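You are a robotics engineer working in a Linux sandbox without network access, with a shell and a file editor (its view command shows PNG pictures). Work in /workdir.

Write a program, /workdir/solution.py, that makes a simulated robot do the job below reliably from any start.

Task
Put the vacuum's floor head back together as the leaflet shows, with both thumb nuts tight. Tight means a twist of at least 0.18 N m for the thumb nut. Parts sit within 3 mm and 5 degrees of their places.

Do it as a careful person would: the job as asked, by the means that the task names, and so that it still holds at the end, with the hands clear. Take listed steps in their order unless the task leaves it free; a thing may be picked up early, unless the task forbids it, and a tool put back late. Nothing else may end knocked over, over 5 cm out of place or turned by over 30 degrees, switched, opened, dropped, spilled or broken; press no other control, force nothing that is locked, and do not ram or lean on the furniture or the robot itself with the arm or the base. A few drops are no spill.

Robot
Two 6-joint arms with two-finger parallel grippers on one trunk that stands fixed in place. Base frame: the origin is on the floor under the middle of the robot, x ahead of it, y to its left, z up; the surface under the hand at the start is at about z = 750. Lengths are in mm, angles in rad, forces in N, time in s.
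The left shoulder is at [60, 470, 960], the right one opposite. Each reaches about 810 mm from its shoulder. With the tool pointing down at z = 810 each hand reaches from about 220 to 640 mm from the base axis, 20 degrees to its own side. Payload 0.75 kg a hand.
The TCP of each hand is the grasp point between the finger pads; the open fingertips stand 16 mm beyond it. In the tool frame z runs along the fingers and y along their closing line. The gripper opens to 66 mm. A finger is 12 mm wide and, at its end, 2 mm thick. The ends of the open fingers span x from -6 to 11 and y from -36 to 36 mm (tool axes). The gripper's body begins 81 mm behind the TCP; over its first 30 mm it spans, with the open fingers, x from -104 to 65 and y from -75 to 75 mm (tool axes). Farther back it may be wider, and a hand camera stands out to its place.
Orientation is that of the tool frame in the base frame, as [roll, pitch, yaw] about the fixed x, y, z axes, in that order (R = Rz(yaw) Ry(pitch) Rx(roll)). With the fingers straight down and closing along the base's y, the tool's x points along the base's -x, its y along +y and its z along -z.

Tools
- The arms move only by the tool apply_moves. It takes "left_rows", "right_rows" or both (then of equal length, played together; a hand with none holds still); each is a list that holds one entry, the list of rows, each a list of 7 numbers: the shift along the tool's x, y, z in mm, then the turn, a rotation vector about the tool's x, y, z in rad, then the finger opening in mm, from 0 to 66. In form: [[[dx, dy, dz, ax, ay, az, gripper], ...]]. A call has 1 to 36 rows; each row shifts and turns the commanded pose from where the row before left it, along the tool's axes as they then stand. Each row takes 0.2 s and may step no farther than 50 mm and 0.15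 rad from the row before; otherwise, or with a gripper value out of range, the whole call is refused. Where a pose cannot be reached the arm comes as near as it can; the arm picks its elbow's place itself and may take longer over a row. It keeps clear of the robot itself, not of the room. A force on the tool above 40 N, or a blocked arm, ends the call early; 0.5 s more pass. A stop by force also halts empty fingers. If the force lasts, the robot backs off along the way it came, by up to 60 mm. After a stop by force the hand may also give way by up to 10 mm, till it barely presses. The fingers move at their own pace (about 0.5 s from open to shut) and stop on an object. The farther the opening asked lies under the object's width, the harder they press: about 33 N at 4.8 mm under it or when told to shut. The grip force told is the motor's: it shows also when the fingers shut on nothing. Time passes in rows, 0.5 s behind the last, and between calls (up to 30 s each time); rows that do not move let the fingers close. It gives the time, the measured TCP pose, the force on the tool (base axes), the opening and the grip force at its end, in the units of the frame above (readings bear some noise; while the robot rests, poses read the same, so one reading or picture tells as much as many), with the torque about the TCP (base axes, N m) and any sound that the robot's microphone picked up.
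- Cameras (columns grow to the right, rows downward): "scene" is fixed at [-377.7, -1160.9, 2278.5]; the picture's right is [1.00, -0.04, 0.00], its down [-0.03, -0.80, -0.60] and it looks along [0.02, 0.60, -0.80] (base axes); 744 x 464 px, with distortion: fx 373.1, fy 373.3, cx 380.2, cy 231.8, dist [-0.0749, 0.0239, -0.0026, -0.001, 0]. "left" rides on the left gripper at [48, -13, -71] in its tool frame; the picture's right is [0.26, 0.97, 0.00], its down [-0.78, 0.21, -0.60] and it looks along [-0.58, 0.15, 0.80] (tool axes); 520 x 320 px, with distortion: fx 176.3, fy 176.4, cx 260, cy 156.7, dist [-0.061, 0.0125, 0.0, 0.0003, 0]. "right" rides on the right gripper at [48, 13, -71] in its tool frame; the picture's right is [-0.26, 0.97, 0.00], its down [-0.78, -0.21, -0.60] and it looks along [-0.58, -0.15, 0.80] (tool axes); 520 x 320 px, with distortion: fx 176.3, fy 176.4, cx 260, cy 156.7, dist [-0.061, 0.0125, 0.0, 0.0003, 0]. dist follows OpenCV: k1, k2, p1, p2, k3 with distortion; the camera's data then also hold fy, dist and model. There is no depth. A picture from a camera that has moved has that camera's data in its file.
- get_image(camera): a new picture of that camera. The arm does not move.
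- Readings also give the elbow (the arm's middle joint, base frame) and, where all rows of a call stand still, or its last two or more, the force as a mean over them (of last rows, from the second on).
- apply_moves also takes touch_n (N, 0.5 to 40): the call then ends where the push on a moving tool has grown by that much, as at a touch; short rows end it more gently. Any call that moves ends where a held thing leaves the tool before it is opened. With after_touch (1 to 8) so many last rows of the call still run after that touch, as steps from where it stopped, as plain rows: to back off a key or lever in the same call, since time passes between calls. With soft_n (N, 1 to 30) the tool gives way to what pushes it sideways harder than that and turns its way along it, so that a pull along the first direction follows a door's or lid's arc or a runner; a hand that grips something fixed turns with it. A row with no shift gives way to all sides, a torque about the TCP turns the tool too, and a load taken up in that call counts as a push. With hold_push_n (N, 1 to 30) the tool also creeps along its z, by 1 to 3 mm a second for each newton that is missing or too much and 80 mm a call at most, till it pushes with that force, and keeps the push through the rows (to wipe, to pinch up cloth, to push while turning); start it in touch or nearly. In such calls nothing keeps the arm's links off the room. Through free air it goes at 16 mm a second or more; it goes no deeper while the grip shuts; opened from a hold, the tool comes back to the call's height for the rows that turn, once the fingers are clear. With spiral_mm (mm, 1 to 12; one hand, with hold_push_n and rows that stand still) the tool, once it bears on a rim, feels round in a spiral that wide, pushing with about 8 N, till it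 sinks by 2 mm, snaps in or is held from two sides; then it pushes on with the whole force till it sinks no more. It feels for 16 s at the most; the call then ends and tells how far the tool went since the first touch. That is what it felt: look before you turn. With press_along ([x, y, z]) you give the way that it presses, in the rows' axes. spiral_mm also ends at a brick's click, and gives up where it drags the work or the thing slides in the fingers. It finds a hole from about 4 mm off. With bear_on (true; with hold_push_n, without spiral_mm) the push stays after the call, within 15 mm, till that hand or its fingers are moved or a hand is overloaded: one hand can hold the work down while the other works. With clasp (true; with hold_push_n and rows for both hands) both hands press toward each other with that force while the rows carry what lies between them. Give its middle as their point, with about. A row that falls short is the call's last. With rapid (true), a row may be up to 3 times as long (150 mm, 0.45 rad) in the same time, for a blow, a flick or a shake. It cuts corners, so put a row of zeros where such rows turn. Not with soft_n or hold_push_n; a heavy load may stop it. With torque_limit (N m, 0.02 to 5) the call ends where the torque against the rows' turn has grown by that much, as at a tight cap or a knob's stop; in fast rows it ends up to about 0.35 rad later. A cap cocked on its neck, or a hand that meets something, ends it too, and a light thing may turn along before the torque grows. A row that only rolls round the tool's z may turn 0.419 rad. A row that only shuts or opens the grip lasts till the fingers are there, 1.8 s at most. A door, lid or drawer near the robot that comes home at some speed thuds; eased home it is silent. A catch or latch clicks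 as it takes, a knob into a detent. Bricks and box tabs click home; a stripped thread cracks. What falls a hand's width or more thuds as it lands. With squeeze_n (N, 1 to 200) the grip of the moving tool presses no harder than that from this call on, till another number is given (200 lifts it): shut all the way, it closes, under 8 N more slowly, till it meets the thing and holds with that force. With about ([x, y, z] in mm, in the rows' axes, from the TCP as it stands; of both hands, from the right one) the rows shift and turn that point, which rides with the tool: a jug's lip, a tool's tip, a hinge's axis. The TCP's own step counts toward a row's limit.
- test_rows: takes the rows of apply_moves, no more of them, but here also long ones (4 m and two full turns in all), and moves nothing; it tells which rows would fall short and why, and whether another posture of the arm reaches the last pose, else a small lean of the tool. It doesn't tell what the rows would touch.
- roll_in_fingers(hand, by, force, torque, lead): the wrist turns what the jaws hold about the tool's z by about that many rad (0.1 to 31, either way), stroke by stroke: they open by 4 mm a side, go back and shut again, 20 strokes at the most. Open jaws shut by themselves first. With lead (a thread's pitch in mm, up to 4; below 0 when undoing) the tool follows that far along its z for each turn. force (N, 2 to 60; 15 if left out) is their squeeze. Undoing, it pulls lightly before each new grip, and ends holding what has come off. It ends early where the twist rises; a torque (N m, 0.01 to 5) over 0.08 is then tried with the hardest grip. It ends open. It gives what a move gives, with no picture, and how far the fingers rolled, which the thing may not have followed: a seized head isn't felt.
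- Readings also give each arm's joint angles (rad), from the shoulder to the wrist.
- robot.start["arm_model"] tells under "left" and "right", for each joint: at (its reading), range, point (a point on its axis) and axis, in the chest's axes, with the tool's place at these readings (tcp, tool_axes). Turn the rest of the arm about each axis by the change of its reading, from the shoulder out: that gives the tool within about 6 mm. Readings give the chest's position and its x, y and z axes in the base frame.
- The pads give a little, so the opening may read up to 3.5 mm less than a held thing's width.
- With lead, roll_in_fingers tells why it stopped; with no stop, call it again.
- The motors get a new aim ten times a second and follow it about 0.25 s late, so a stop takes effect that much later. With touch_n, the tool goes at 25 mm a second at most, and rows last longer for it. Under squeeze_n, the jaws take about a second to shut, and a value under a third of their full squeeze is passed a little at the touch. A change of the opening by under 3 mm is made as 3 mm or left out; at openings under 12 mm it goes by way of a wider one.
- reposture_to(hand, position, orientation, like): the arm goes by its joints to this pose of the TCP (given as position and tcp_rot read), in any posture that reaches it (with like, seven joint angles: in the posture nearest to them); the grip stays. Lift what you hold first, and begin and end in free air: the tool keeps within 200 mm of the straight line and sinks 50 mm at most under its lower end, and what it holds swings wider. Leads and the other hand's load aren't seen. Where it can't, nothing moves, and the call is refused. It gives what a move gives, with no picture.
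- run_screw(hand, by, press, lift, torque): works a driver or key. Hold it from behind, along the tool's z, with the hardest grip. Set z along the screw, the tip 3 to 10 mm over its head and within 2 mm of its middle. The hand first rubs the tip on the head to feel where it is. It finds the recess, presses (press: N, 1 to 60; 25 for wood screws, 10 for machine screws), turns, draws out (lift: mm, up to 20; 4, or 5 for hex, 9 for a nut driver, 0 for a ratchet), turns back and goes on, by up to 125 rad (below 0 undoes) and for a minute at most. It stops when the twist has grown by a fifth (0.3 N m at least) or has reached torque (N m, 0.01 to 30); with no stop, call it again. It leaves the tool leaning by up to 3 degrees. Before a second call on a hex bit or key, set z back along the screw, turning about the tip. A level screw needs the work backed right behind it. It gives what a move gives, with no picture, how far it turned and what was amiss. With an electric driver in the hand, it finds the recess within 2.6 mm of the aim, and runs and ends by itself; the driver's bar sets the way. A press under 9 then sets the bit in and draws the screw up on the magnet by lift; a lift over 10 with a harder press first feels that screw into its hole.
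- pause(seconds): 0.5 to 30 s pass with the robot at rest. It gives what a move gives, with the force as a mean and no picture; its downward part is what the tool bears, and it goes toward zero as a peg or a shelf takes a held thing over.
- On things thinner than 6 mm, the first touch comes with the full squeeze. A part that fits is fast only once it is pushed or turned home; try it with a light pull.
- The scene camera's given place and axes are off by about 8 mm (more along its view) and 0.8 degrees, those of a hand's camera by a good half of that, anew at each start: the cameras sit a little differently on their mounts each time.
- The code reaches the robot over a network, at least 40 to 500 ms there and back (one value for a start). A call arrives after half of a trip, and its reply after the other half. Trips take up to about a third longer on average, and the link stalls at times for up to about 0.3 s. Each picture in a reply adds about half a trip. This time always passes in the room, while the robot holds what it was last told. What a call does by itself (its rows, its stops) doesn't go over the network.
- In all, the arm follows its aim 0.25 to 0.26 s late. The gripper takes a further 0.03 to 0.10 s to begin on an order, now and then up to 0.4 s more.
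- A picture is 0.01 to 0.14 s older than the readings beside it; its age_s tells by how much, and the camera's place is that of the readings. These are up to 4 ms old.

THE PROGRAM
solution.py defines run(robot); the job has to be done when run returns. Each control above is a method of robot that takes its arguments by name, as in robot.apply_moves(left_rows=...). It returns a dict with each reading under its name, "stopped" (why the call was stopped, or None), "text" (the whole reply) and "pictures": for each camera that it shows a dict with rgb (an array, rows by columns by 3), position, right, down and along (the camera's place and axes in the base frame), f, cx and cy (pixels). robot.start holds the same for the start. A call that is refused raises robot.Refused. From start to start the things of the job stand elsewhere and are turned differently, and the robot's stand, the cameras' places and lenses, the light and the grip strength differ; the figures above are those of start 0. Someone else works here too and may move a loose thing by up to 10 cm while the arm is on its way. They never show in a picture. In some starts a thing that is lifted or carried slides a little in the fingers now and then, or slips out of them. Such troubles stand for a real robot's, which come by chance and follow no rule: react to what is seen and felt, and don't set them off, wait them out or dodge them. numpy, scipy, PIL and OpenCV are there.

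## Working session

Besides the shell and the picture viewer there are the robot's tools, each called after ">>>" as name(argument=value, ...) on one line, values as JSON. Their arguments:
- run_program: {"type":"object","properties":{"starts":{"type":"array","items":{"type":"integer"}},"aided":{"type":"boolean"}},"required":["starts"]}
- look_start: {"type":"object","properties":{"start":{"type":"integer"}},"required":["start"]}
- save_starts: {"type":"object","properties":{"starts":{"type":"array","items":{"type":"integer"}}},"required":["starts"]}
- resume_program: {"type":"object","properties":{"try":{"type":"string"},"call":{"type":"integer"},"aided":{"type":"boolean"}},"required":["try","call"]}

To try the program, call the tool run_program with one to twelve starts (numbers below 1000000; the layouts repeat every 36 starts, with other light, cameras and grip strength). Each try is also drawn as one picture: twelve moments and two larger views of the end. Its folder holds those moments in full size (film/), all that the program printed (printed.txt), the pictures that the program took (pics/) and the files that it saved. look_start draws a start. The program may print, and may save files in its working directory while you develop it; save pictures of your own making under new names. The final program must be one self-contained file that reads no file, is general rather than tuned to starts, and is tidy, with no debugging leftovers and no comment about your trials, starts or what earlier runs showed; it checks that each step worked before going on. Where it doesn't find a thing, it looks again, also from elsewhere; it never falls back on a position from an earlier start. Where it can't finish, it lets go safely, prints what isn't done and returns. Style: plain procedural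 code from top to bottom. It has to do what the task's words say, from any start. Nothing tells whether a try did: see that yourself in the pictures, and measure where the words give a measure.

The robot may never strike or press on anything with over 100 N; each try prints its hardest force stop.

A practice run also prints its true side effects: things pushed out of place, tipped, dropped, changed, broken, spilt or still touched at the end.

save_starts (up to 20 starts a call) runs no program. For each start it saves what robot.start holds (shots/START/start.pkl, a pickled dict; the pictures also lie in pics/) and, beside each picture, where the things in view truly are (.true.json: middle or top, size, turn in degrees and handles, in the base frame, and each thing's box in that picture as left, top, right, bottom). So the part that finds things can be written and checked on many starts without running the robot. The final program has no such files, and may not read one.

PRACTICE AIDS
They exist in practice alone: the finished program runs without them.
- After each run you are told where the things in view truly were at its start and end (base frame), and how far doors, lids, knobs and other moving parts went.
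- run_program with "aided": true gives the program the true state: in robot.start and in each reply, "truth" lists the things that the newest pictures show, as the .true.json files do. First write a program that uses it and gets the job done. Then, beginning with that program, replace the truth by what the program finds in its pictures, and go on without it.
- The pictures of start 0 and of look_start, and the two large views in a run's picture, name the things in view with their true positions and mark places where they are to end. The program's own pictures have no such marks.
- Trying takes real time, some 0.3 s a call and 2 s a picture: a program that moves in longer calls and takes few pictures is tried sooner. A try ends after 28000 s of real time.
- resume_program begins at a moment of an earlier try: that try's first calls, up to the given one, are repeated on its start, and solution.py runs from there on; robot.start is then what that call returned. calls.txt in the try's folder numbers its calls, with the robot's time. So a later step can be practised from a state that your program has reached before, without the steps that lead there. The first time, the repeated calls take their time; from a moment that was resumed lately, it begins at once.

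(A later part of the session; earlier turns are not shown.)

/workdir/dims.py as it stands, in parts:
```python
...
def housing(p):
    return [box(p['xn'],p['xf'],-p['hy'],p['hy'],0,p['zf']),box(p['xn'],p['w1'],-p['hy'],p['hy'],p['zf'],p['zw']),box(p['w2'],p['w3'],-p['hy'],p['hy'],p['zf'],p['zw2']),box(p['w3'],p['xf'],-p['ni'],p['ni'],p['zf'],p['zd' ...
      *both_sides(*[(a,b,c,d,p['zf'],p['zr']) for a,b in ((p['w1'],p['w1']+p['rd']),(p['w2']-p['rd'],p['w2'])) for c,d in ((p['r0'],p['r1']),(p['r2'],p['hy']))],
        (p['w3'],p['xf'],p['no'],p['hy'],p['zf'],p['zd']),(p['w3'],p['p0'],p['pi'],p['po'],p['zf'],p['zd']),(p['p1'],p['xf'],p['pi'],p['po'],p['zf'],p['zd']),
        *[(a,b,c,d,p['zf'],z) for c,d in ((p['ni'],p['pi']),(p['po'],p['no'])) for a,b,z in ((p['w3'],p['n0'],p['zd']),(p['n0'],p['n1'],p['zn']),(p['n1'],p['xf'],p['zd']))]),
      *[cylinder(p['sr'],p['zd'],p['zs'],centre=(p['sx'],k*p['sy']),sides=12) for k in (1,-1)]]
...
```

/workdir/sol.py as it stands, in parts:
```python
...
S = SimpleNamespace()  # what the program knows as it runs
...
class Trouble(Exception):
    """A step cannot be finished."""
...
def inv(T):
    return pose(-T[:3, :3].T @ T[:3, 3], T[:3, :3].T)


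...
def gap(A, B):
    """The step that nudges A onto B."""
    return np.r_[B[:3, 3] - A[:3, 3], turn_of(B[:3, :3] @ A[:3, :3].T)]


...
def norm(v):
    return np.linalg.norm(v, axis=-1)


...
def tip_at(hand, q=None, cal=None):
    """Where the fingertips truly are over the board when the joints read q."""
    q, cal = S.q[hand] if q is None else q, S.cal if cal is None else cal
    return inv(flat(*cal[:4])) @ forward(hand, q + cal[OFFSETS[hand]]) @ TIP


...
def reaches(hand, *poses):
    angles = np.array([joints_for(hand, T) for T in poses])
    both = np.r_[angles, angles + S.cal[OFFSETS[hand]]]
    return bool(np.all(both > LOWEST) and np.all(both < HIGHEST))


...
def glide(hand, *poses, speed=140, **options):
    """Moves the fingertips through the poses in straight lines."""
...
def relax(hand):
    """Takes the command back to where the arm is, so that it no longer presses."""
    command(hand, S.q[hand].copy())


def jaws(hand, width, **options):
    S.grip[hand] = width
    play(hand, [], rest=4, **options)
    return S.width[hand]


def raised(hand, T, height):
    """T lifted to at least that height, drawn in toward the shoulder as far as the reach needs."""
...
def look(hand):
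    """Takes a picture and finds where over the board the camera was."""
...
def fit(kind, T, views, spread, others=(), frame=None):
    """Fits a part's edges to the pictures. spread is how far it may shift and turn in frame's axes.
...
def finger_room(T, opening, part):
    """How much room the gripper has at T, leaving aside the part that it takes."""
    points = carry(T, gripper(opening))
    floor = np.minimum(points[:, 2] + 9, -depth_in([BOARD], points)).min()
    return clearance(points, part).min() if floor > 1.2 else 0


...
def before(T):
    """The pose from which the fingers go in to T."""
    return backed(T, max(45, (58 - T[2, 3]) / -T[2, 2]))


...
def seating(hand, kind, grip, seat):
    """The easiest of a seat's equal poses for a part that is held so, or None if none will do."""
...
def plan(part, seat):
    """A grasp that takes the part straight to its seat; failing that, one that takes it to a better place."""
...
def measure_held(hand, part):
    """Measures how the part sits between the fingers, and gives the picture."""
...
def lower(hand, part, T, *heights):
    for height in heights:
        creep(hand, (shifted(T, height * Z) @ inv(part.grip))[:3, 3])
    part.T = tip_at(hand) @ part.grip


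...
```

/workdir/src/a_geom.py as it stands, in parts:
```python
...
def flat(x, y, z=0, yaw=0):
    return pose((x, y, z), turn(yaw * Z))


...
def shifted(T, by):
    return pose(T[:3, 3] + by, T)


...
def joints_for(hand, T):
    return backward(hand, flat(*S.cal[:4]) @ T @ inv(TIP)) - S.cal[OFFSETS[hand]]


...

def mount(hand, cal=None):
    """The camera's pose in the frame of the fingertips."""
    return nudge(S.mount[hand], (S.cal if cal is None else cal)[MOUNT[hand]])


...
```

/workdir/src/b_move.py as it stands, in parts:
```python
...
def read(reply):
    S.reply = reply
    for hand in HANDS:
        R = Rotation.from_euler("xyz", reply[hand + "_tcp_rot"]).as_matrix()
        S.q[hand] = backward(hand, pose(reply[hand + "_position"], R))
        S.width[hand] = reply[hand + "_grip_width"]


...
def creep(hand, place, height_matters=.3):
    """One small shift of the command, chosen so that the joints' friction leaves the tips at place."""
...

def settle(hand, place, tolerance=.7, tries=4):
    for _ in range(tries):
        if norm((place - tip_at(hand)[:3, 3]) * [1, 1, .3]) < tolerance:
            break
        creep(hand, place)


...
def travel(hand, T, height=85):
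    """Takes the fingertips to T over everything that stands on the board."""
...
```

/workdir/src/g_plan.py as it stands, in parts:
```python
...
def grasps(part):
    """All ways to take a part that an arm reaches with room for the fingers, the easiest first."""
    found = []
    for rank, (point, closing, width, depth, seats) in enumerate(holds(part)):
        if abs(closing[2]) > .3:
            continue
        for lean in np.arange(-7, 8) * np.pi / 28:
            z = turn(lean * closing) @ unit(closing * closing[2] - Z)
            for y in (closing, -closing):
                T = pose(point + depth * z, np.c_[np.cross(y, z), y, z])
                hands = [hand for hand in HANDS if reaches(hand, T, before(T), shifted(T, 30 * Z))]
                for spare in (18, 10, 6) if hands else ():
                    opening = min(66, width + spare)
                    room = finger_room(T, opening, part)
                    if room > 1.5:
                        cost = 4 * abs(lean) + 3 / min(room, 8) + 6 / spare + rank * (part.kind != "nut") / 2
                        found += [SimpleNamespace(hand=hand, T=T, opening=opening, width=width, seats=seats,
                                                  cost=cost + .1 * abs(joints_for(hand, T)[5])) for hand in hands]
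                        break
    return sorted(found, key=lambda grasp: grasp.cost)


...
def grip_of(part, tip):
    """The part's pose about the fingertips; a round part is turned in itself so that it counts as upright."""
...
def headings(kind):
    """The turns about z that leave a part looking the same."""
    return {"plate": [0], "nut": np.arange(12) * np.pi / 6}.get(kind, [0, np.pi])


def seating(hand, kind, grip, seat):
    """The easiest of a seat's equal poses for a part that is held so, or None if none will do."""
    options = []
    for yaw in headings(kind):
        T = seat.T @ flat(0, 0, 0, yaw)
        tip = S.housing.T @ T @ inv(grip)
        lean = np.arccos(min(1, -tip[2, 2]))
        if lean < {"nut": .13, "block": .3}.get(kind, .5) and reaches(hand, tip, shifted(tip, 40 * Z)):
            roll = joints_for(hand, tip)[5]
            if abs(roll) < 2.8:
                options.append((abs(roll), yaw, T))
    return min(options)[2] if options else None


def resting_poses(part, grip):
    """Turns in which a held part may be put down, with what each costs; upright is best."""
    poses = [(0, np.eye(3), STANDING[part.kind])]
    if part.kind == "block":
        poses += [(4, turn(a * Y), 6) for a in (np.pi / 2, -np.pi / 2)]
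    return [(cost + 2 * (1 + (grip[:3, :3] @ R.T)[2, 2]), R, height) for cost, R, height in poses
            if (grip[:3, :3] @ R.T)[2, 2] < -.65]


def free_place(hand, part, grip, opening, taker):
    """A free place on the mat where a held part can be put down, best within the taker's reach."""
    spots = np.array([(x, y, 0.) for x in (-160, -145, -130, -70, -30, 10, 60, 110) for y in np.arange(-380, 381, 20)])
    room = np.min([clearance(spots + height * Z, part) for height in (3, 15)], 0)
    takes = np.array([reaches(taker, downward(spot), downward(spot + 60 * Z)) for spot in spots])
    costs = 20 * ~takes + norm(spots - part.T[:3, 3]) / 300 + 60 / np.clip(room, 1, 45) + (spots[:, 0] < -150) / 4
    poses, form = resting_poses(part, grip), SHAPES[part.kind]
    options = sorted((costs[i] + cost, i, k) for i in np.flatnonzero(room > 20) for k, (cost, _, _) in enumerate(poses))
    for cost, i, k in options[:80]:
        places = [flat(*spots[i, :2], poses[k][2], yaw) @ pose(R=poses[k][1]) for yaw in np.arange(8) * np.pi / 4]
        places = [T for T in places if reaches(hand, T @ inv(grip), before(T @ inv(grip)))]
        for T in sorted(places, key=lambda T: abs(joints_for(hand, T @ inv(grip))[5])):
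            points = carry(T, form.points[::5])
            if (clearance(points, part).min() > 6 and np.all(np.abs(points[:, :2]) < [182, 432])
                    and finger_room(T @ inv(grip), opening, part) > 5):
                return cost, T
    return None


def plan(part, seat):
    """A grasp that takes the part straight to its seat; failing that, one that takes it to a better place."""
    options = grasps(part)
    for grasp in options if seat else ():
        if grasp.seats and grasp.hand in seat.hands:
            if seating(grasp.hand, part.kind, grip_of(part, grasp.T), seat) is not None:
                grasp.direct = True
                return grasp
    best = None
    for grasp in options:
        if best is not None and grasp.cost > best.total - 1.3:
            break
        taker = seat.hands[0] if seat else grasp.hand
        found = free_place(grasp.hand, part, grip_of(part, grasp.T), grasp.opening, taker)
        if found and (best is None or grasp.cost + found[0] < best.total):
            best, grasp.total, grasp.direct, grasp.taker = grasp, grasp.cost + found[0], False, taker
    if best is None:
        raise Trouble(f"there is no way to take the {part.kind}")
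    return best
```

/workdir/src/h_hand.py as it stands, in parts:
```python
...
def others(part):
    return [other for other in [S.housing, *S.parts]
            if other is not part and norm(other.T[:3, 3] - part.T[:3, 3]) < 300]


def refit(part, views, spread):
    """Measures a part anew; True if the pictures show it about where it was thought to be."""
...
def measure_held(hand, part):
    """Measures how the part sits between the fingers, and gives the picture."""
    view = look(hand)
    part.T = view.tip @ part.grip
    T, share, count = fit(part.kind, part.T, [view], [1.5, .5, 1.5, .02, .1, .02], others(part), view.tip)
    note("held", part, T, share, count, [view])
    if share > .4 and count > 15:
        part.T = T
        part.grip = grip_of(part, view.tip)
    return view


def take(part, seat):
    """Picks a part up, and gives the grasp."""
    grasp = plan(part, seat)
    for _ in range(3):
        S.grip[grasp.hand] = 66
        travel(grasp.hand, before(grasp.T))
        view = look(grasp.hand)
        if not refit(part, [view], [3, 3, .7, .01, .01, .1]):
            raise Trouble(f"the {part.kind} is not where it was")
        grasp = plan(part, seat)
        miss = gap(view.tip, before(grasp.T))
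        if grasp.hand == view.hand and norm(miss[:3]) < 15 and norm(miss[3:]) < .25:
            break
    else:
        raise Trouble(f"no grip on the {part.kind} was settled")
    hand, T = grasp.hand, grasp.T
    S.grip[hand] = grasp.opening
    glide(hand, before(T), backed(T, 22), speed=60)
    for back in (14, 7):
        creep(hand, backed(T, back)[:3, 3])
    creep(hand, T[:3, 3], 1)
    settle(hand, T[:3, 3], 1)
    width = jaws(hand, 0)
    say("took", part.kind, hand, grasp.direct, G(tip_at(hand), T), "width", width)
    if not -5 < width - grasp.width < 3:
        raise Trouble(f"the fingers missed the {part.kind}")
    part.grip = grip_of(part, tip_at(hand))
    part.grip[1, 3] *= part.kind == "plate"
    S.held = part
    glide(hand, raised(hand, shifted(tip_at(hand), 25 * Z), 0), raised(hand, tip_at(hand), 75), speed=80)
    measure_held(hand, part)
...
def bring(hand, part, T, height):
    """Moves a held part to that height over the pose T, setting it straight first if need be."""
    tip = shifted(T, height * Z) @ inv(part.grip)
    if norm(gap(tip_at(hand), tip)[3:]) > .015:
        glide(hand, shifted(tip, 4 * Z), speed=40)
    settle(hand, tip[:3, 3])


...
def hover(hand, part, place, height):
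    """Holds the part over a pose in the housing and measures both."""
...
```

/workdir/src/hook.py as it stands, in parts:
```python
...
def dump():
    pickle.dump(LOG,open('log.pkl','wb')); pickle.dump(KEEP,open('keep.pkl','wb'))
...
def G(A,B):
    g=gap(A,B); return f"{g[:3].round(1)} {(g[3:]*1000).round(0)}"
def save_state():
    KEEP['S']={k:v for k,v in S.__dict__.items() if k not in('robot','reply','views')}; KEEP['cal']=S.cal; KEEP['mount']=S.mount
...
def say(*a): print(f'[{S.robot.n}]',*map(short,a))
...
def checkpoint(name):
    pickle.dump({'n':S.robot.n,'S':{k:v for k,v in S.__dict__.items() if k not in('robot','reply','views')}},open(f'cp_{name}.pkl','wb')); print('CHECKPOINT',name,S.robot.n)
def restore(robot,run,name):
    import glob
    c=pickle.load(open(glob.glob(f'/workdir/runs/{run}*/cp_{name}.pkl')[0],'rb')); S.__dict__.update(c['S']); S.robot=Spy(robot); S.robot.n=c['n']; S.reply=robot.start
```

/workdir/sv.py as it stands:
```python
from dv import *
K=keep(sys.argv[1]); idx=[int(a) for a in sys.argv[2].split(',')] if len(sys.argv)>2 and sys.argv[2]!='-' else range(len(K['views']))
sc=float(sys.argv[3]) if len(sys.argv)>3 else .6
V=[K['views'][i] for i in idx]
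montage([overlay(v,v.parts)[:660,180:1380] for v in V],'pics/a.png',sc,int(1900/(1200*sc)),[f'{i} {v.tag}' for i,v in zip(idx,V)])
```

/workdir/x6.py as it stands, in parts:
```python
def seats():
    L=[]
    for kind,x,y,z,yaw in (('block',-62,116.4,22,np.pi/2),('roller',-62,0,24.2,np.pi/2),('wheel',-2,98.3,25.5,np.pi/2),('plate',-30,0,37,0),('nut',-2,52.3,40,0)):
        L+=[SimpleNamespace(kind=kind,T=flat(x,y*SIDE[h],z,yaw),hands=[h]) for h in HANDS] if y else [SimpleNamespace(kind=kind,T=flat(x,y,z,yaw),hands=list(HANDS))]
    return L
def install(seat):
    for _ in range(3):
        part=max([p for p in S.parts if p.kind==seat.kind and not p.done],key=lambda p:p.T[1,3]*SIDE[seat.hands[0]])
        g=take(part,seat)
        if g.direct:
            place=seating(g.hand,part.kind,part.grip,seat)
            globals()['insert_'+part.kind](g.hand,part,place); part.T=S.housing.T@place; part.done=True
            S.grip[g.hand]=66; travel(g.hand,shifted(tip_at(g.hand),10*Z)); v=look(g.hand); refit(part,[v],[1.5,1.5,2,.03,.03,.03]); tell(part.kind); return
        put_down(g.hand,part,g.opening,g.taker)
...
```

>>> run_program(starts=[0], aided=true)

```text
start 0: the program ran to its end; ended at 472 s after 209 calls; force stops 0; side effects: none; picture: runs/023_start0/film.png
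truly, at the start (base frame, mm): bearing block middle [371.0, 345.0, 777.0], turned 52.0 degrees; small wheel middle [303.0, -333.0, 779.0], turned -46.0 degrees; bearing block middle [304.0, 74.0, 777.0], turned 138.0 degrees; small wheel middle [625.0, -118.0, 779.0], turned 130.0 degrees; brush roller middle [575.0, 250.0, 775.0], turned -178.0 degrees; sole plate middle [530.0, -295.0, 774.0], turned -90.0 degrees; thumb nut middle [343.0, -408.0, 765.0], turned -4.0 degrees; thumb nut middle [422.0, -162.0, 765.0], turned 165.0 degrees; floor head housing middle [484.0, 0.0, 781.0], turned -90.0 degrees; vacuum repair board middle [485.0, 0.0, 764.0], turned -90.0 degrees
truly, at the end (base frame, mm): bearing block middle [398.0, 116.0, 781.0], turned 89.0 degrees; bearing block middle [396.0, -117.0, 781.0], turned 89.0 degrees; small wheel middle [458.0, 98.0, 785.0], turned -91.0 degrees; brush roller middle [397.0, 2.0, 783.0], turned 89.0 degrees; sole plate middle [505.0, -297.0, 774.0], turned -91.0 degrees; thumb nut middle [316.0, -408.0, 765.0], turned -4.0 degrees; thumb nut middle [398.0, -163.0, 765.0], turned 165.0 degrees; vacuum repair board middle [462.0, -1.0, 764.0], turned -91.0 degrees; floor head housing middle [457.0, -1.0, 781.0], turned -91.0 degrees; floor head leaflet middle [798.0, -95.0, 883.0], turned -86.0 degrees
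 z 48.7
[92]    refit block [0.6 0.3 0.6] [-68.  -4.  -0.] 0.76 123
  TRUE block [-65.  116.9  22. ] 90 t0 | block [ -64.  -116.1   22. ] 90 t0
CHECKPOINT s1 93
[96]    refit roller [ 0.4  0.4 -0.5] [ 0. -3. -7.] 0.89 119
[103] took roller left True [-1.4 -0.4 -0.4] [  0. -14.   8.] width 30.5
[105]    held roller [0.7 0.2 0. ] [-1. -3.  2.] 0.75 107
[107]    held roller [-0.1 -0.   0.3] [ 3. -0. -2.] 0.81 105
[107]    refit housing [-1.   1.7  0. ] [-0.  0. -4.] 0.73 232
[115] roller [ 1.1 -0.6 -6.4] [ 3. -9. -3.]
[120]    refit roller [-1.1  0.3 -0.5] [3. 0. 1.] 0.76 125
  TRUE roller [-65.    1.9  24. ] 90 t0
CHECKPOINT s2 121
[124]    refit wheel [1.7 0.6 0.3] [ -5.  -4. -61.] 0.53 108
[126]    refit wheel [0.4 0.3 0.3] [ 5.  4. 52.] 0.49 128
[131] took wheel right False [-1.6 -0.3 -0.8] [-4.  2. -6.] width 14.9
[133]    held wheel [0.8 1.3 0.6] [ 30. -20.  -8.] 0.49 71
[135]    held wheel [-0.3 -0.1  0.4] [13.  7.  6.] 0.51 78
[147]    refit wheel [ 0.  -1.3  0.1] [3. 3. 1.] 0.60 118
[155] took wheel left True [ 0.2 -0.4  0.3] [-16. -11.  12.] width 14.9
[157]    held wheel [0.4 0.8 1.1] [21.  7. -2.] 0.57 76
[159]    held wheel [-0.8 -0.8 -2.1] [13. 25.  9.] 0.46 72
[159]    refit housing [-1.7  0.5  0. ] [-0. -0. -5.] 0.79 310
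[167] wheel [-1.6  2.2 -4.5] [ 29.  14. -19.]
[172]    refit wheel [-1.3 -1.8 -0.2] [-0.  2.  5.] 0.52 77
  TRUE wheel [-178.2 -333.2   20. ] -46 t5 | wheel [-5.7 98.9 26. ] -90 t15
CHECKPOINT s3 173
[176]    refit wheel [1.7 1.  0.3] [  2.   2. -25.] 0.59 113
[184] took wheel right True [-0.2  0.4 -0.5] [ 4. -3. -2.] width 14.9
[186]    held wheel [-0.6  0.4  0.3] [22. -0. -3.] 0.54 76
[188]    held wheel [-0.2  0.3  0.7] [ 11. -11.   4.] 0.49 76
[188]    refit housing [-1.8  1.2  0. ] [-0.  0.  0.] 0.73 295
[194] wheel [ 0.5 -0.5 -2.3] [-3.  5.  1.]
[199]    refit wheel [-1.1  1.8  0.5] [-56.   2.  -4.] 0.54 101
  TRUE wheel [ -5.3 -99.1  26. ] -90 t0 | wheel [-5.7 98.9 26. ] -90 t15
CHECKPOINT s4 200
[203]    refit plate [ 0.9 -0.3  0.1] [-2.  0.  1.] 0.80 704
[206]    refit plate [-0.2 -0.1 -0.1] [ 2.  7. -1.] 0.82 637
[209]    refit plate [0.1 0.1 0. ] [-2. -7.  1.] 0.81 780
Traceback (most recent call last):
  File "solution.py", line 1244, in run
    install(seat); checkpoint(f's{i}')
    ~~~~~~~^^^^^^
  File "solution.py", line 1227, in install
    g=take(part,seat)
  File "solution.py", line 1000, in take
    raise Trouble(f"no grip on the {part.kind} was settled")
<run_path>.Trouble: no grip on the plate was settled
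```

```bash
cd /workdir && head -48 runs/023_start0/printed.txt | cut -c1-190; python sv.py 023 14,15,16,17,18,19,21,24,25,26,29,31 .5
```

```text
[4] board left ([-50   0   0] [-50 -50   0] [ -50 -100    0]) ((0.79 479) (0.36 420) (0.31 329) (0.32 645) (0.22 817))
[6] board left ([-50   0   0] [-50  50   0] [-50 -50   0]) ((0.69 1143) (0.33 1039) (0.36 1124) (0.27 1010) (0.31 925))
[15] board right ([0 0 0] [  0 100   0] [ 0 50  0]) ((0.69 819) (0.30 634) (0.33 742) (0.32 1025) (0.32 473))
[17] board right ([0 0 0] [  0 -50   0] [ 0 50  0]) ((0.61 1092) (0.33 1047) (0.33 1082) (0.30 979) (0.26 1057))
CHECKPOINT found 23
[23] haul right [-35.47   1.11   0.  ] [-89.5   0.   10. ] [ 0.  0. -1.]
[29] shove 8 [-4.6  1.9 -0.1] [0. 6. 2.] [14.  8.  6.]
[30] shove 16 [-4.9  1.9 -0.1] [13. -4.  1.] [22. 16.  3.]
[31] shove 24 [-7.8  0.1 -0.1] [10. -5. -6.] [23. 15.  3.]
[32] shove 32 [-22.7   0.2  -0.3] [-4.  2. -9.] [17.  9.  5.]
[33] shove 40 [-27.9  -0.3  -0.1] [ 2.  1. -8.] [20. 12.  4.]
[38] board right ([0 0 0] [  0 100   0] [ 0 50  0]) ((0.71 771) (0.28 686) (0.29 756) (0.25 498) (0.32 902))
[38] [456.46  -4.74 758.54  -1.56]
CHECKPOINT hauled 38
[41]    refit block [1.  0.5 0.1] [-5.  3. -8.] 0.77 170
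[46] took block left True [ 0.6 -0.4 -0.6] [-1. -7. -7.] width 10.8
[48]    held block [ 0.1 -0.1 -0.6] [3. 2. 5.] 0.71 80
[50]    held block [-0.   0.1 -0.3] [-7.  2. -0.] 0.75 80
[50]    refit housing [-2.5 -0.8  0. ] [ 0. -0.  2.] 0.75 216
[57]    held block [ 0.1  0.2 -0.2] [-6. -3. -4.] 0.73 72
[57] block z 46.9
[63]    refit block [-0.1  1.   0. ] [-2. -4.  2.] 0.77 130
  TRUE block [-67.  114.8  22. ] 91 t0 | block [-180.3   72.9   18. ] 138 t0
CHECKPOINT s0 64
[67]    refit block [0.4 1.  0.2] [ 6.  5. -9.] 0.69 170
[76] took block right True [ 0.3  0.4 -4.5] [22. -4.  8.] width 10.8
[78]    held block [ 0.3 -0.1  1.7] [-13.   7. -15.] 0.61 80
[80]    held block [-0.1  0.1 -0.3] [ 7. -0.  3.] 0.69 80
[80]    refit housing [-2.2 -0.4 -0. ] [ 0. -0.  2.] 0.50 311
[86]    held block [0.  0.  0.5] [  2. -14.   4.] 0.64 75
[86] block z 48.7
[92]    refit block [0.6 0.3 0.6] [-68.  -4.  -0.] 0.76 123
  TRUE block [-65.  116.9  22. ] 90 t0 | block [ -64.  -116.1   22. ] 90 t0
CHECKPOINT s1 93
[96]    refit roller [ 0.4  0.4 -0.5] [ 0. -3. -7.] 0.89 119
[103] took roller left True [-1.4 -0.4 -0.4] [  0. -14.   8.] width 30.5
[105]    held roller [0.7 0.2 0. ] [-1. -3.  2.] 0.75 107
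[107]    held roller [-0.1 -0.   0.3] [ 3. -0. -2.] 0.81 105
[107]    refit housing [-1.   1.7  0. ] [-0.  0. -4.] 0.73 232
[115] roller [ 1.1 -0.6 -6.4] [ 3. -9. -3.]
[120]    refit roller [-1.1  0.3 -0.5] [3. 0. 1.] 0.76 125
  TRUE roller [-65.    1.9  24. ] 90 t0
CHECKPOINT s2 121
[124]    refit wheel [1.7 0.6 0.3] [ -5.  -4. -61.] 0.53 108
[126]    refit wheel [0.4 0.3 0.3] [ 5.  4. 52.] 0.49 128
[131] took wheel right False [-1.6 -0.3 -0.8] [-4.  2. -6.] width 14.9
[133]    held wheel [0.8 1.3 0.6] [ 30. -20.  -8.] 0.49 71
[135]    held wheel [-0.3 -0.1  0.4] [13.  7.  6.] 0.51 78
```

View /workdir/pics/a.png

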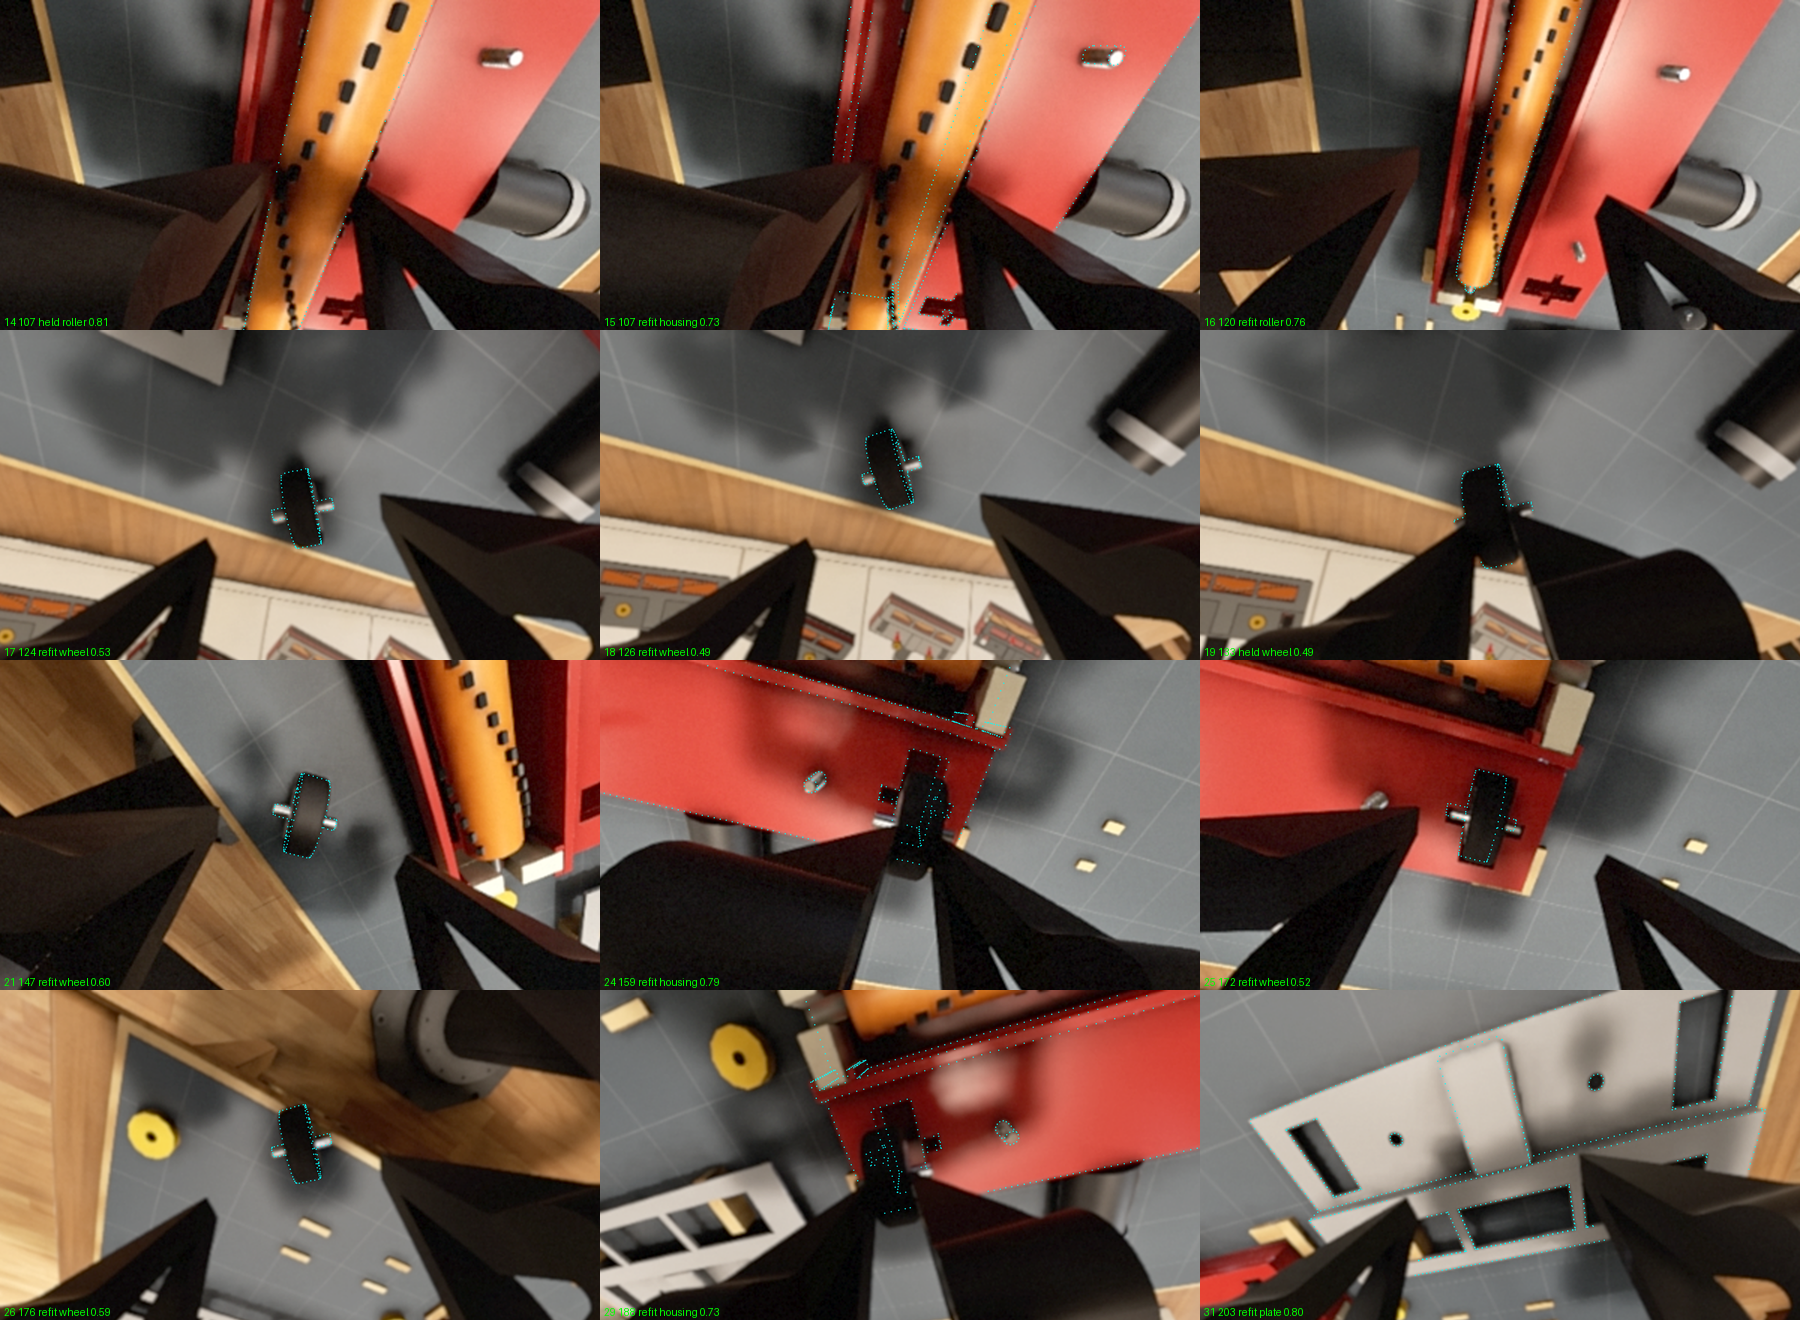

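```bash
cd /workdir && python - <<'E'
s=open('src/h_hand.py').read()
a=s.index('    grasp = plan(part, seat)\n    for _ in range(3)'); b=s.index('    hand, T = grasp.hand, grasp.T')
s=s[:a]+'''    for _ in range(3):
        grasp, guess = plan(part, seat), part.T
        S.grip[grasp.hand] = 66
        travel(grasp.hand, before(grasp.T))
        if not refit(part, [look(grasp.hand)], [3, 3, .7, .01, .01, .1]):
            raise Trouble(f"the {part.kind} is not where it was")
        grasp.T, error = part.T @ inv(guess) @ grasp.T, gap(guess, part.T)
        if (norm(error[:3]) < 6 and norm(error[3:]) < .2 and reaches(grasp.hand, grasp.T)
                and finger_room(grasp.T, grasp.opening, part) > 1):
            break
    else:
        raise Trouble(f"no grip on the {part.kind} was settled")
'''+s[b:]
s=s.replace('''    creep(hand, T[:3, 3], 1)
    settle(hand, T[:3, 3], 1)
''','''    settle(hand, T[:3, 3], 1, .7)
''')
s=s.replace('''    T, share, count = fit(part.kind, part.T, [view], [1.5, .5, 1.5, .02, .1, .02], others(part), view.tip)
''','''    spread = [1.5, .2, 1.5, .005, 0, .005] if part.kind == "wheel" else [1.5, .5, 1.5, .02, .1, .02]
    T, share, count = fit(part.kind, part.T, [view], spread, others(part), view.tip)
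''')
open('src/h_hand.py','w').write(s)
s=open('src/b_move.py').read()
s=s.replace('''def settle(hand, place, tolerance=.7, tries=4):
    for _ in range(tries):
        if norm((place - tip_at(hand)[:3, 3]) * [1, 1, .3]) < tolerance:
            break
        creep(hand, place)''','''def settle(hand, place, tolerance=.7, height_matters=.3):
    for _ in range(5):
        if norm((place - tip_at(hand)[:3, 3]) * [1, 1, height_matters]) < tolerance:
            break
        creep(hand, place, height_matters)''')
open('src/b_move.py','w').write(s)
s=open('x6.py').read()
open('xs.py','w').write(s[:s.index('def run')])
E
cat > x7.py <<'E'
def run(robot):
    try:
        restore(robot,'023','s4')
        for i,seat in list(enumerate(seats()))[5:6]:
            install(seat); checkpoint(f's{i}')
        seat=seats()[7]; h='right'
        part=max([p for p in S.parts if p.kind=='nut'],key=lambda p:p.T[1,3])
        g=take(part,seat); place=seating(h,'nut',part.grip,seat)
        hover(h,part,place,24); T=S.housing.T@place; bring(h,part,T,15); checkpoint('nut')
    except Exception: traceback.print_exc(file=__import__('sys').stdout)
    save_state(); dump()
E
./mk xs.py x7.py
```

```text
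(no output)
```

>>> resume_program(try="023_start0", call=200, aided=true)

```text
start 0: the program ran to its end; ended at 461 s after 11 calls; force stops 0; side effects: vac sole is still touched; picture: runs/024_start0/film.png
truly, at the start (base frame, mm): bearing block middle [371.0, 345.0, 777.0], turned 52.0 degrees; small wheel middle [303.0, -333.0, 779.0], turned -46.0 degrees; bearing block middle [304.0, 74.0, 777.0], turned 138.0 degrees; small wheel middle [625.0, -118.0, 779.0], turned 130.0 degrees; brush roller middle [575.0, 250.0, 775.0], turned -178.0 degrees; sole plate middle [530.0, -295.0, 774.0], turned -90.0 degrees; thumb nut middle [343.0, -408.0, 765.0], turned -4.0 degrees; thumb nut middle [422.0, -162.0, 765.0], turned 165.0 degrees; floor head housing middle [484.0, 0.0, 781.0], turned -90.0 degrees; vacuum repair board middle [485.0, 0.0, 764.0], turned -90.0 degrees
truly, at the end (base frame, mm): bearing block middle [398.0, 116.0, 781.0], turned 89.0 degrees; small wheel middle [455.0, -100.0, 785.0], turned -91.0 degrees; bearing block middle [396.0, -117.0, 781.0], turned 89.0 degrees; small wheel middle [458.0, 98.0, 785.0], turned -91.0 degrees; brush roller middle [397.0, 2.0, 783.0], turned 89.0 degrees; sole plate middle [502.0, -298.0, 833.0], turned -91.0 degrees; thumb nut middle [316.0, -408.0, 765.0], turned -4.0 degrees; thumb nut middle [398.0, -163.0, 765.0], turned 165.0 degrees; vacuum repair board middle [462.0, -1.0, 764.0], turned -91.0 degrees; floor head housing middle [457.0, -1.0, 781.0], turned -91.0 degrees; floor head leaflet middle [798.0, -95.0, 883.0], turned -86.0 degrees
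[203]    refit plate [ 0.9 -0.3  0.1] [-2. -0.  1.] 0.78 712
[209] took plate right True [ 1.   0.2 -0.3] [  6. -16.   2.] width 29.2
[211]    held plate [-0.7  0.3  0.8] [-4.  8.  1.] 0.64 478
Traceback (most recent call last):
  File "solution.py", line 1236, in run
    install(seat); checkpoint(f's{i}')
    ~~~~~~~^^^^^^
  File "solution.py", line 1229, in install
    globals()['insert_'+part.kind](g.hand,part,place); part.T=S.housing.T@place; part.done=True
    ~~~~~~~~~~~~~~~~~~~~~~~~~~~~~~^^^^^^^^^^^^^^^^^^^
  File "solution.py", line 1112, in insert_plate
    hover(hand, part, place, 28)
    ~~~~~^^^^^^^^^^^^^^^^^^^^^^^
  File "solution.py", line 1058, in hover
    travel(hand, shifted(S.housing.T @ place, height * Z) @ inv(part.grip))
                         ~~~~~~~~~~~~^~~~~~~
ValueError: matmul: Input operand 1 does not have enough dimensions (has 0, gufunc core with signature (n?,k),(k,m?)->(n?,m?) requires 1)
```

```bash
cd /workdir && python - <<'E'
s=open('src/a_geom.py').read()
s=s.replace('''def mount(hand, cal=None):''','''def strain(hand, T):
    """How awkward a pose is for the arm: 0 at ease, more with a stretched elbow or a wound-up wrist."""
    q = joints_for(hand, T)
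    return 8 * max(0, .8 - q[2]) + .1 * abs(q[5]) + 4 * max(0, abs(q[5]) - 2.5) + 4 * max(0, .5 - q[4])


def mount(hand, cal=None):''')
open('src/a_geom.py','w').write(s)
s=open('src/g_plan.py').read()
s=s.replace("cost=cost + .1 * abs(joints_for(hand, T)[5]))","cost=cost + strain(hand, T))")
a=s.index('def seating'); b=s.index('def resting_poses')
s=s[:a]+'''def seating(hand, kind, grip, seat):
    """The strain and the pose of the easiest way into a seat for a part that is held so; or None."""
    options = []
    for yaw in headings(kind):
        T = seat.T @ flat(0, 0, 0, yaw)
        tip = S.housing.T @ T @ inv(grip)
        lean = np.arccos(min(1, -tip[2, 2]))
        if lean < {"nut": .1, "block": .3}.get(kind, .5) and reaches(hand, tip, shifted(tip, 40 * Z)):
            options.append((strain(hand, tip), T))
    return min(options, key=lambda option: option[0], default=None)


'''+s[b:]
a=s.index('    for grasp in options if seat'); b=s.index('    best = None')
s=s[:a]+'''    direct = []
    for grasp in options if seat else ():
        found = grasp.seats and grasp.hand in seat.hands and seating(grasp.hand, part.kind, grip_of(part, grasp.T), seat)
        if found and found[0] < 3:
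            direct.append((grasp.cost + found[0], grasp))
    if direct:
        best = min(direct, key=lambda option: option[0])[1]
        best.direct = True
        return best
'''+s[b:]
s=s.replace("key=lambda T: abs(joints_for(hand, T @ inv(grip))[5])):","key=lambda T: strain(hand, T @ inv(grip))):")
s=s.replace("                return cost, T\n","                return cost + strain(hand, T @ inv(grip)), T\n")
open('src/g_plan.py','w').write(s)
E
sed -i 's/place=seating(g.hand,part.kind,part.grip,seat)/&[1]/' xs.py; sed -i "s/place=seating(h,'nut',part.grip,seat)/&[1]/" x7.py; ./mk xs.py x7.py
```

```text
(no output)
```

>>> resume_program(try="023_start0", call=200, aided=true)

```text
start 0: the program ran to its end; ended at 452 s after 10 calls; force stops 0; side effects: none; picture: runs/025_start0/film.png
truly, at the start (base frame, mm): bearing block middle [371.0, 345.0, 777.0], turned 52.0 degrees; small wheel middle [303.0, -333.0, 779.0], turned -46.0 degrees; bearing block middle [304.0, 74.0, 777.0], turned 138.0 degrees; small wheel middle [625.0, -118.0, 779.0], turned 130.0 degrees; brush roller middle [575.0, 250.0, 775.0], turned -178.0 degrees; sole plate middle [530.0, -295.0, 774.0], turned -90.0 degrees; thumb nut middle [343.0, -408.0, 765.0], turned -4.0 degrees; thumb nut middle [422.0, -162.0, 765.0], turned 165.0 degrees; floor head housing middle [484.0, 0.0, 781.0], turned -90.0 degrees; vacuum repair board middle [485.0, 0.0, 764.0], turned -90.0 degrees
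truly, at the end (base frame, mm): bearing block middle [398.0, 116.0, 781.0], turned 89.0 degrees; small wheel middle [458.0, 98.0, 785.0], turned -91.0 degrees; brush roller middle [397.0, 2.0, 783.0], turned 89.0 degrees; sole plate middle [501.0, -296.0, 774.0], turned -91.0 degrees; thumb nut middle [316.0, -408.0, 765.0], turned -4.0 degrees; vacuum repair board middle [462.0, -1.0, 764.0], turned -91.0 degrees; floor head housing middle [457.0, -1.0, 781.0], turned -91.0 degrees; floor head leaflet middle [798.0, -95.0, 883.0], turned -86.0 degrees
[202]    refit plate [ 1.4 -0.1 -0.2] [-1.  6.  1.] 0.82 685
[209] took plate right True [ 0.2 -0.5 -0.1] [1. 4. 8.] width 29.2
   [210] apply_moves: stopped in row 6 (right hand): the held thing left the tool; the commanded pose is now the measured one
Traceback (most recent call last):
  File "solution.py", line 1244, in run
    install(seat); checkpoint(f's{i}')
    ~~~~~~~^^^^^^
  File "solution.py", line 1234, in install
    g=take(part,seat)
  File "solution.py", line 1022, in take
    glide(hand, raised(hand, shifted(tip_at(hand), 25 * Z), 0), raised(hand, tip_at(hand), 75), speed=80)
    ~~~~~^^^^^^^^^^^^^^^^^^^^^^^^^^^^^^^^^^^^^^^^^^^^^^^^^^^^^^^^^^^^^^^^^^^^^^^^^^^^^^^^^^^^^^^^^^^^^^^^
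  File "solution.py", line 228, in glide
    follow(hand, path[1:], **options)
    ~~~~~~^^^^^^^^^^^^^^^^^^^^^^^^^^^
  File "solution.py", line 216, in follow
    play(hand, aims, **options)
    ~~~~^^^^^^^^^^^^^^^^^^^^^^^
  File "solution.py", line 187, in play
    raise Trouble(f"the {hand} arm was stopped: {reply['stopped'] or 'out of reach'}")
<run_path>.Trouble: the right arm was stopped: stopped in row 6 (right hand): the held thing left the tool; the commanded pose is now the measured one
```

```bash
cd /workdir && python - <<'E'
s=open('xs.py').read()
s=s.replace('''        g=take(part,seat)
''','''        try: g=take(part,seat)
        except Trouble as e:
            say(e); h=S.out; S.held=None; jaws(h,66); glide(h,raised(h,tip_at(h),80)); refit(part,[look(h)],[5,5,2,.03,.03,.1]); continue
''')
open('xs.py','w').write(s)
E
./mk xs.py x7.py
```

```text
(no output)
```

>>> resume_program(try="023_start0", call=200, aided=true)

```text
start 0: the program ran to its end; ended at 456 s after 12 calls; force stops 0; side effects: vac sole is still touched; picture: runs/026_start0/film.png
truly, at the start (base frame, mm): bearing block middle [371.0, 345.0, 777.0], turned 52.0 degrees; small wheel middle [303.0, -333.0, 779.0], turned -46.0 degrees; bearing block middle [304.0, 74.0, 777.0], turned 138.0 degrees; small wheel middle [625.0, -118.0, 779.0], turned 130.0 degrees; brush roller middle [575.0, 250.0, 775.0], turned -178.0 degrees; sole plate middle [530.0, -295.0, 774.0], turned -90.0 degrees; thumb nut middle [343.0, -408.0, 765.0], turned -4.0 degrees; thumb nut middle [422.0, -162.0, 765.0], turned 165.0 degrees; floor head housing middle [484.0, 0.0, 781.0], turned -90.0 degrees; vacuum repair board middle [485.0, 0.0, 764.0], turned -90.0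 degrees
truly, at the end (base frame, mm): bearing block middle [398.0, 116.0, 781.0], turned 89.0 degrees; small wheel middle [455.0, -100.0, 785.0], turned -91.0 degrees; bearing block middle [396.0, -117.0, 781.0], turned 89.0 degrees; small wheel middle [458.0, 98.0, 785.0], turned -91.0 degrees; brush roller middle [397.0, 2.0, 783.0], turned 89.0 degrees; sole plate middle [433.0, -1.0, 818.0], turned -91.0 degrees; thumb nut middle [316.0, -408.0, 765.0], turned -4.0 degrees; thumb nut middle [398.0, -163.0, 765.0], turned 165.0 degrees; floor head housing middle [457.0, -1.0, 781.0], turned -91.0 degrees; vacuum repair board middle [462.0, -1.0, 764.0], turned -91.0 degrees; floor head leaflet middle [798.0, -95.0, 883.0], turned -86.0 degrees; dice tower kit board middle [576.0, 0.0, 466.0], turned -90.0 degrees
[202]    refit plate [ 1.3 -0.2 -0.2] [0. 6. 1.] 0.82 690
[208] took plate right True [-0.5 -0.3 -0.2] [-2. -3.  8.] width 29.2
[210]    held plate [-0.5 -0.   0.5] [ 2. -4. -3.] 0.58 475
[212]    held plate [ 0.3 -0.  -3.8] [  5. -16.  -5.] 0.61 495
[212]    refit housing [-1.1 -0.6 -0. ] [-0.  0. -1.] 0.34 285
Traceback (most recent call last):
  File "solution.py", line 1246, in run
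    install(seat); checkpoint(f's{i}')
    ~~~~~~~^^^^^^
  File "solution.py", line 1239, in install
    globals()['insert_'+part.kind](g.hand,part,place); part.T=S.housing.T@place; part.done=True
    ~~~~~~~~~~~~~~~~~~~~~~~~~~~~~~^^^^^^^^^^^^^^^^^^^
  File "solution.py", line 1120, in insert_plate
    hover(hand, part, place, 28)
    ~~~~~^^^^^^^^^^^^^^^^^^^^^^^
  File "solution.py", line 1070, in hover
    raise Trouble("the housing is not in its nest")
<run_path>.Trouble: the housing is not in its nest
```

```bash
cd /workdir && python sv.py 026 - .75
```

```text
(no output)
```

View /workdir/pics/a.png

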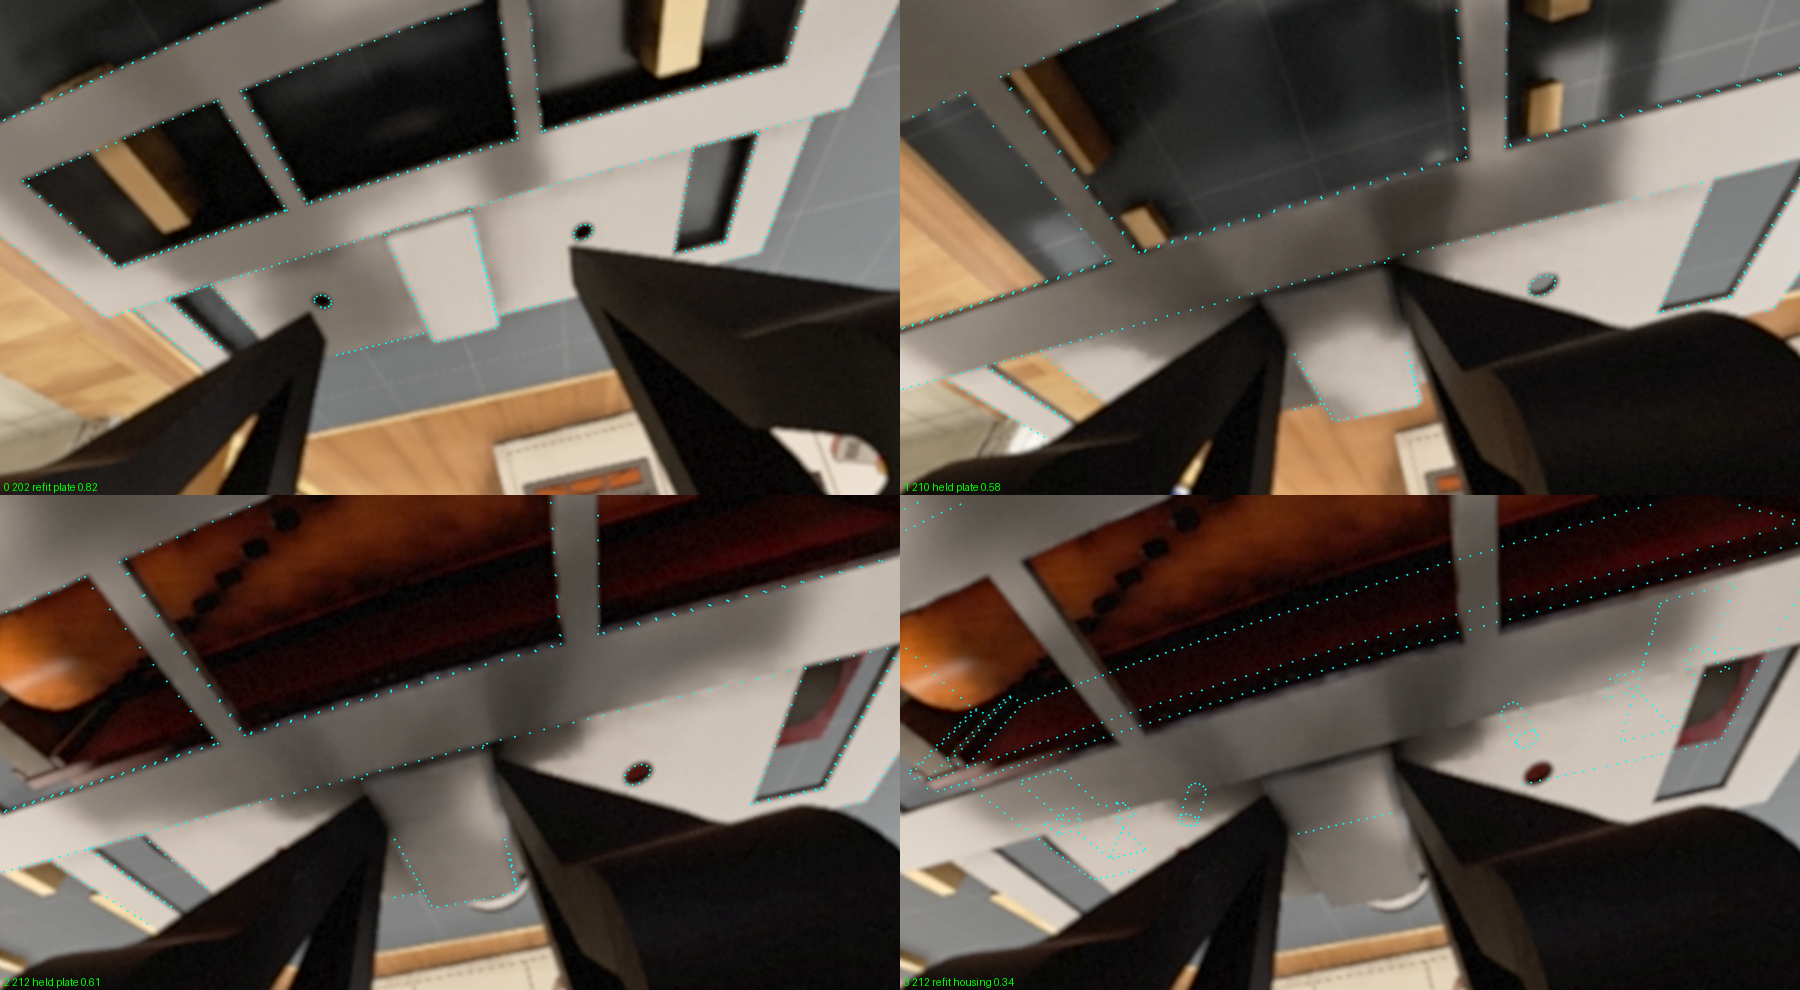

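```bash
cd /workdir && cat > x7.py <<'E'
def run(robot):
    try:
        restore(robot,'023','s4'); h='right'
        seat=seats()[5]; part=[p for p in S.parts if p.kind=='plate'][0]
        g=plan(part,seat); grip=grip_of(part,g.T); place=seating(h,'plate',grip,seat)[1]; say(g.hand,g.T[:3,2],strain(h,S.housing.T@place@inv(grip)))
        for dz in (60,25):
            travel(h,shifted(S.housing.T@place,dz*Z)@inv(grip)); v=look(h); say(v.located); refit(S.housing,[v],[2.5,1.5,0,0,0,.01])
        for _ in range(3):
            try: g=take(part,seat); break
            except Trouble as e:
                say(e); S.held=None; jaws(h,66); glide(h,raised(h,tip_at(h),80)); refit(part,[look(h)],[5,5,2,.03,.03,.1])
        T=S.housing.T@place
        travel(h,shifted(T,26*Z)@inv(part.grip)); v=measure_held(h,part); say(v.located); checkpoint('plate')
        for dx,dy in ((0,0),(1,0),(-1,0),(0,1),(0,-1),(2,0),(0,2),(-2,0)):
            D=shifted(T,[dx,dy,0])
            glide(h,shifted(D,21*Z)@inv(part.grip),speed=30); bring(h,part,D,18); a=G(T,tip_at(h)@part.grip)
            lower(h,part,D,14); b=G(T,part.T); lower(h,part,D,11); lower(h,part,D,8)
            say((dx,dy),a,b,G(T,part.T)); measure_held(h,part); relax(h); glide(h,shifted(tip_at(h),14*Z),speed=30)
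    except Exception: traceback.print_exc(file=__import__('sys').stdout)
    save_state(); dump()
E
./mk xs.py x7.py
```

```text
(no output)
```

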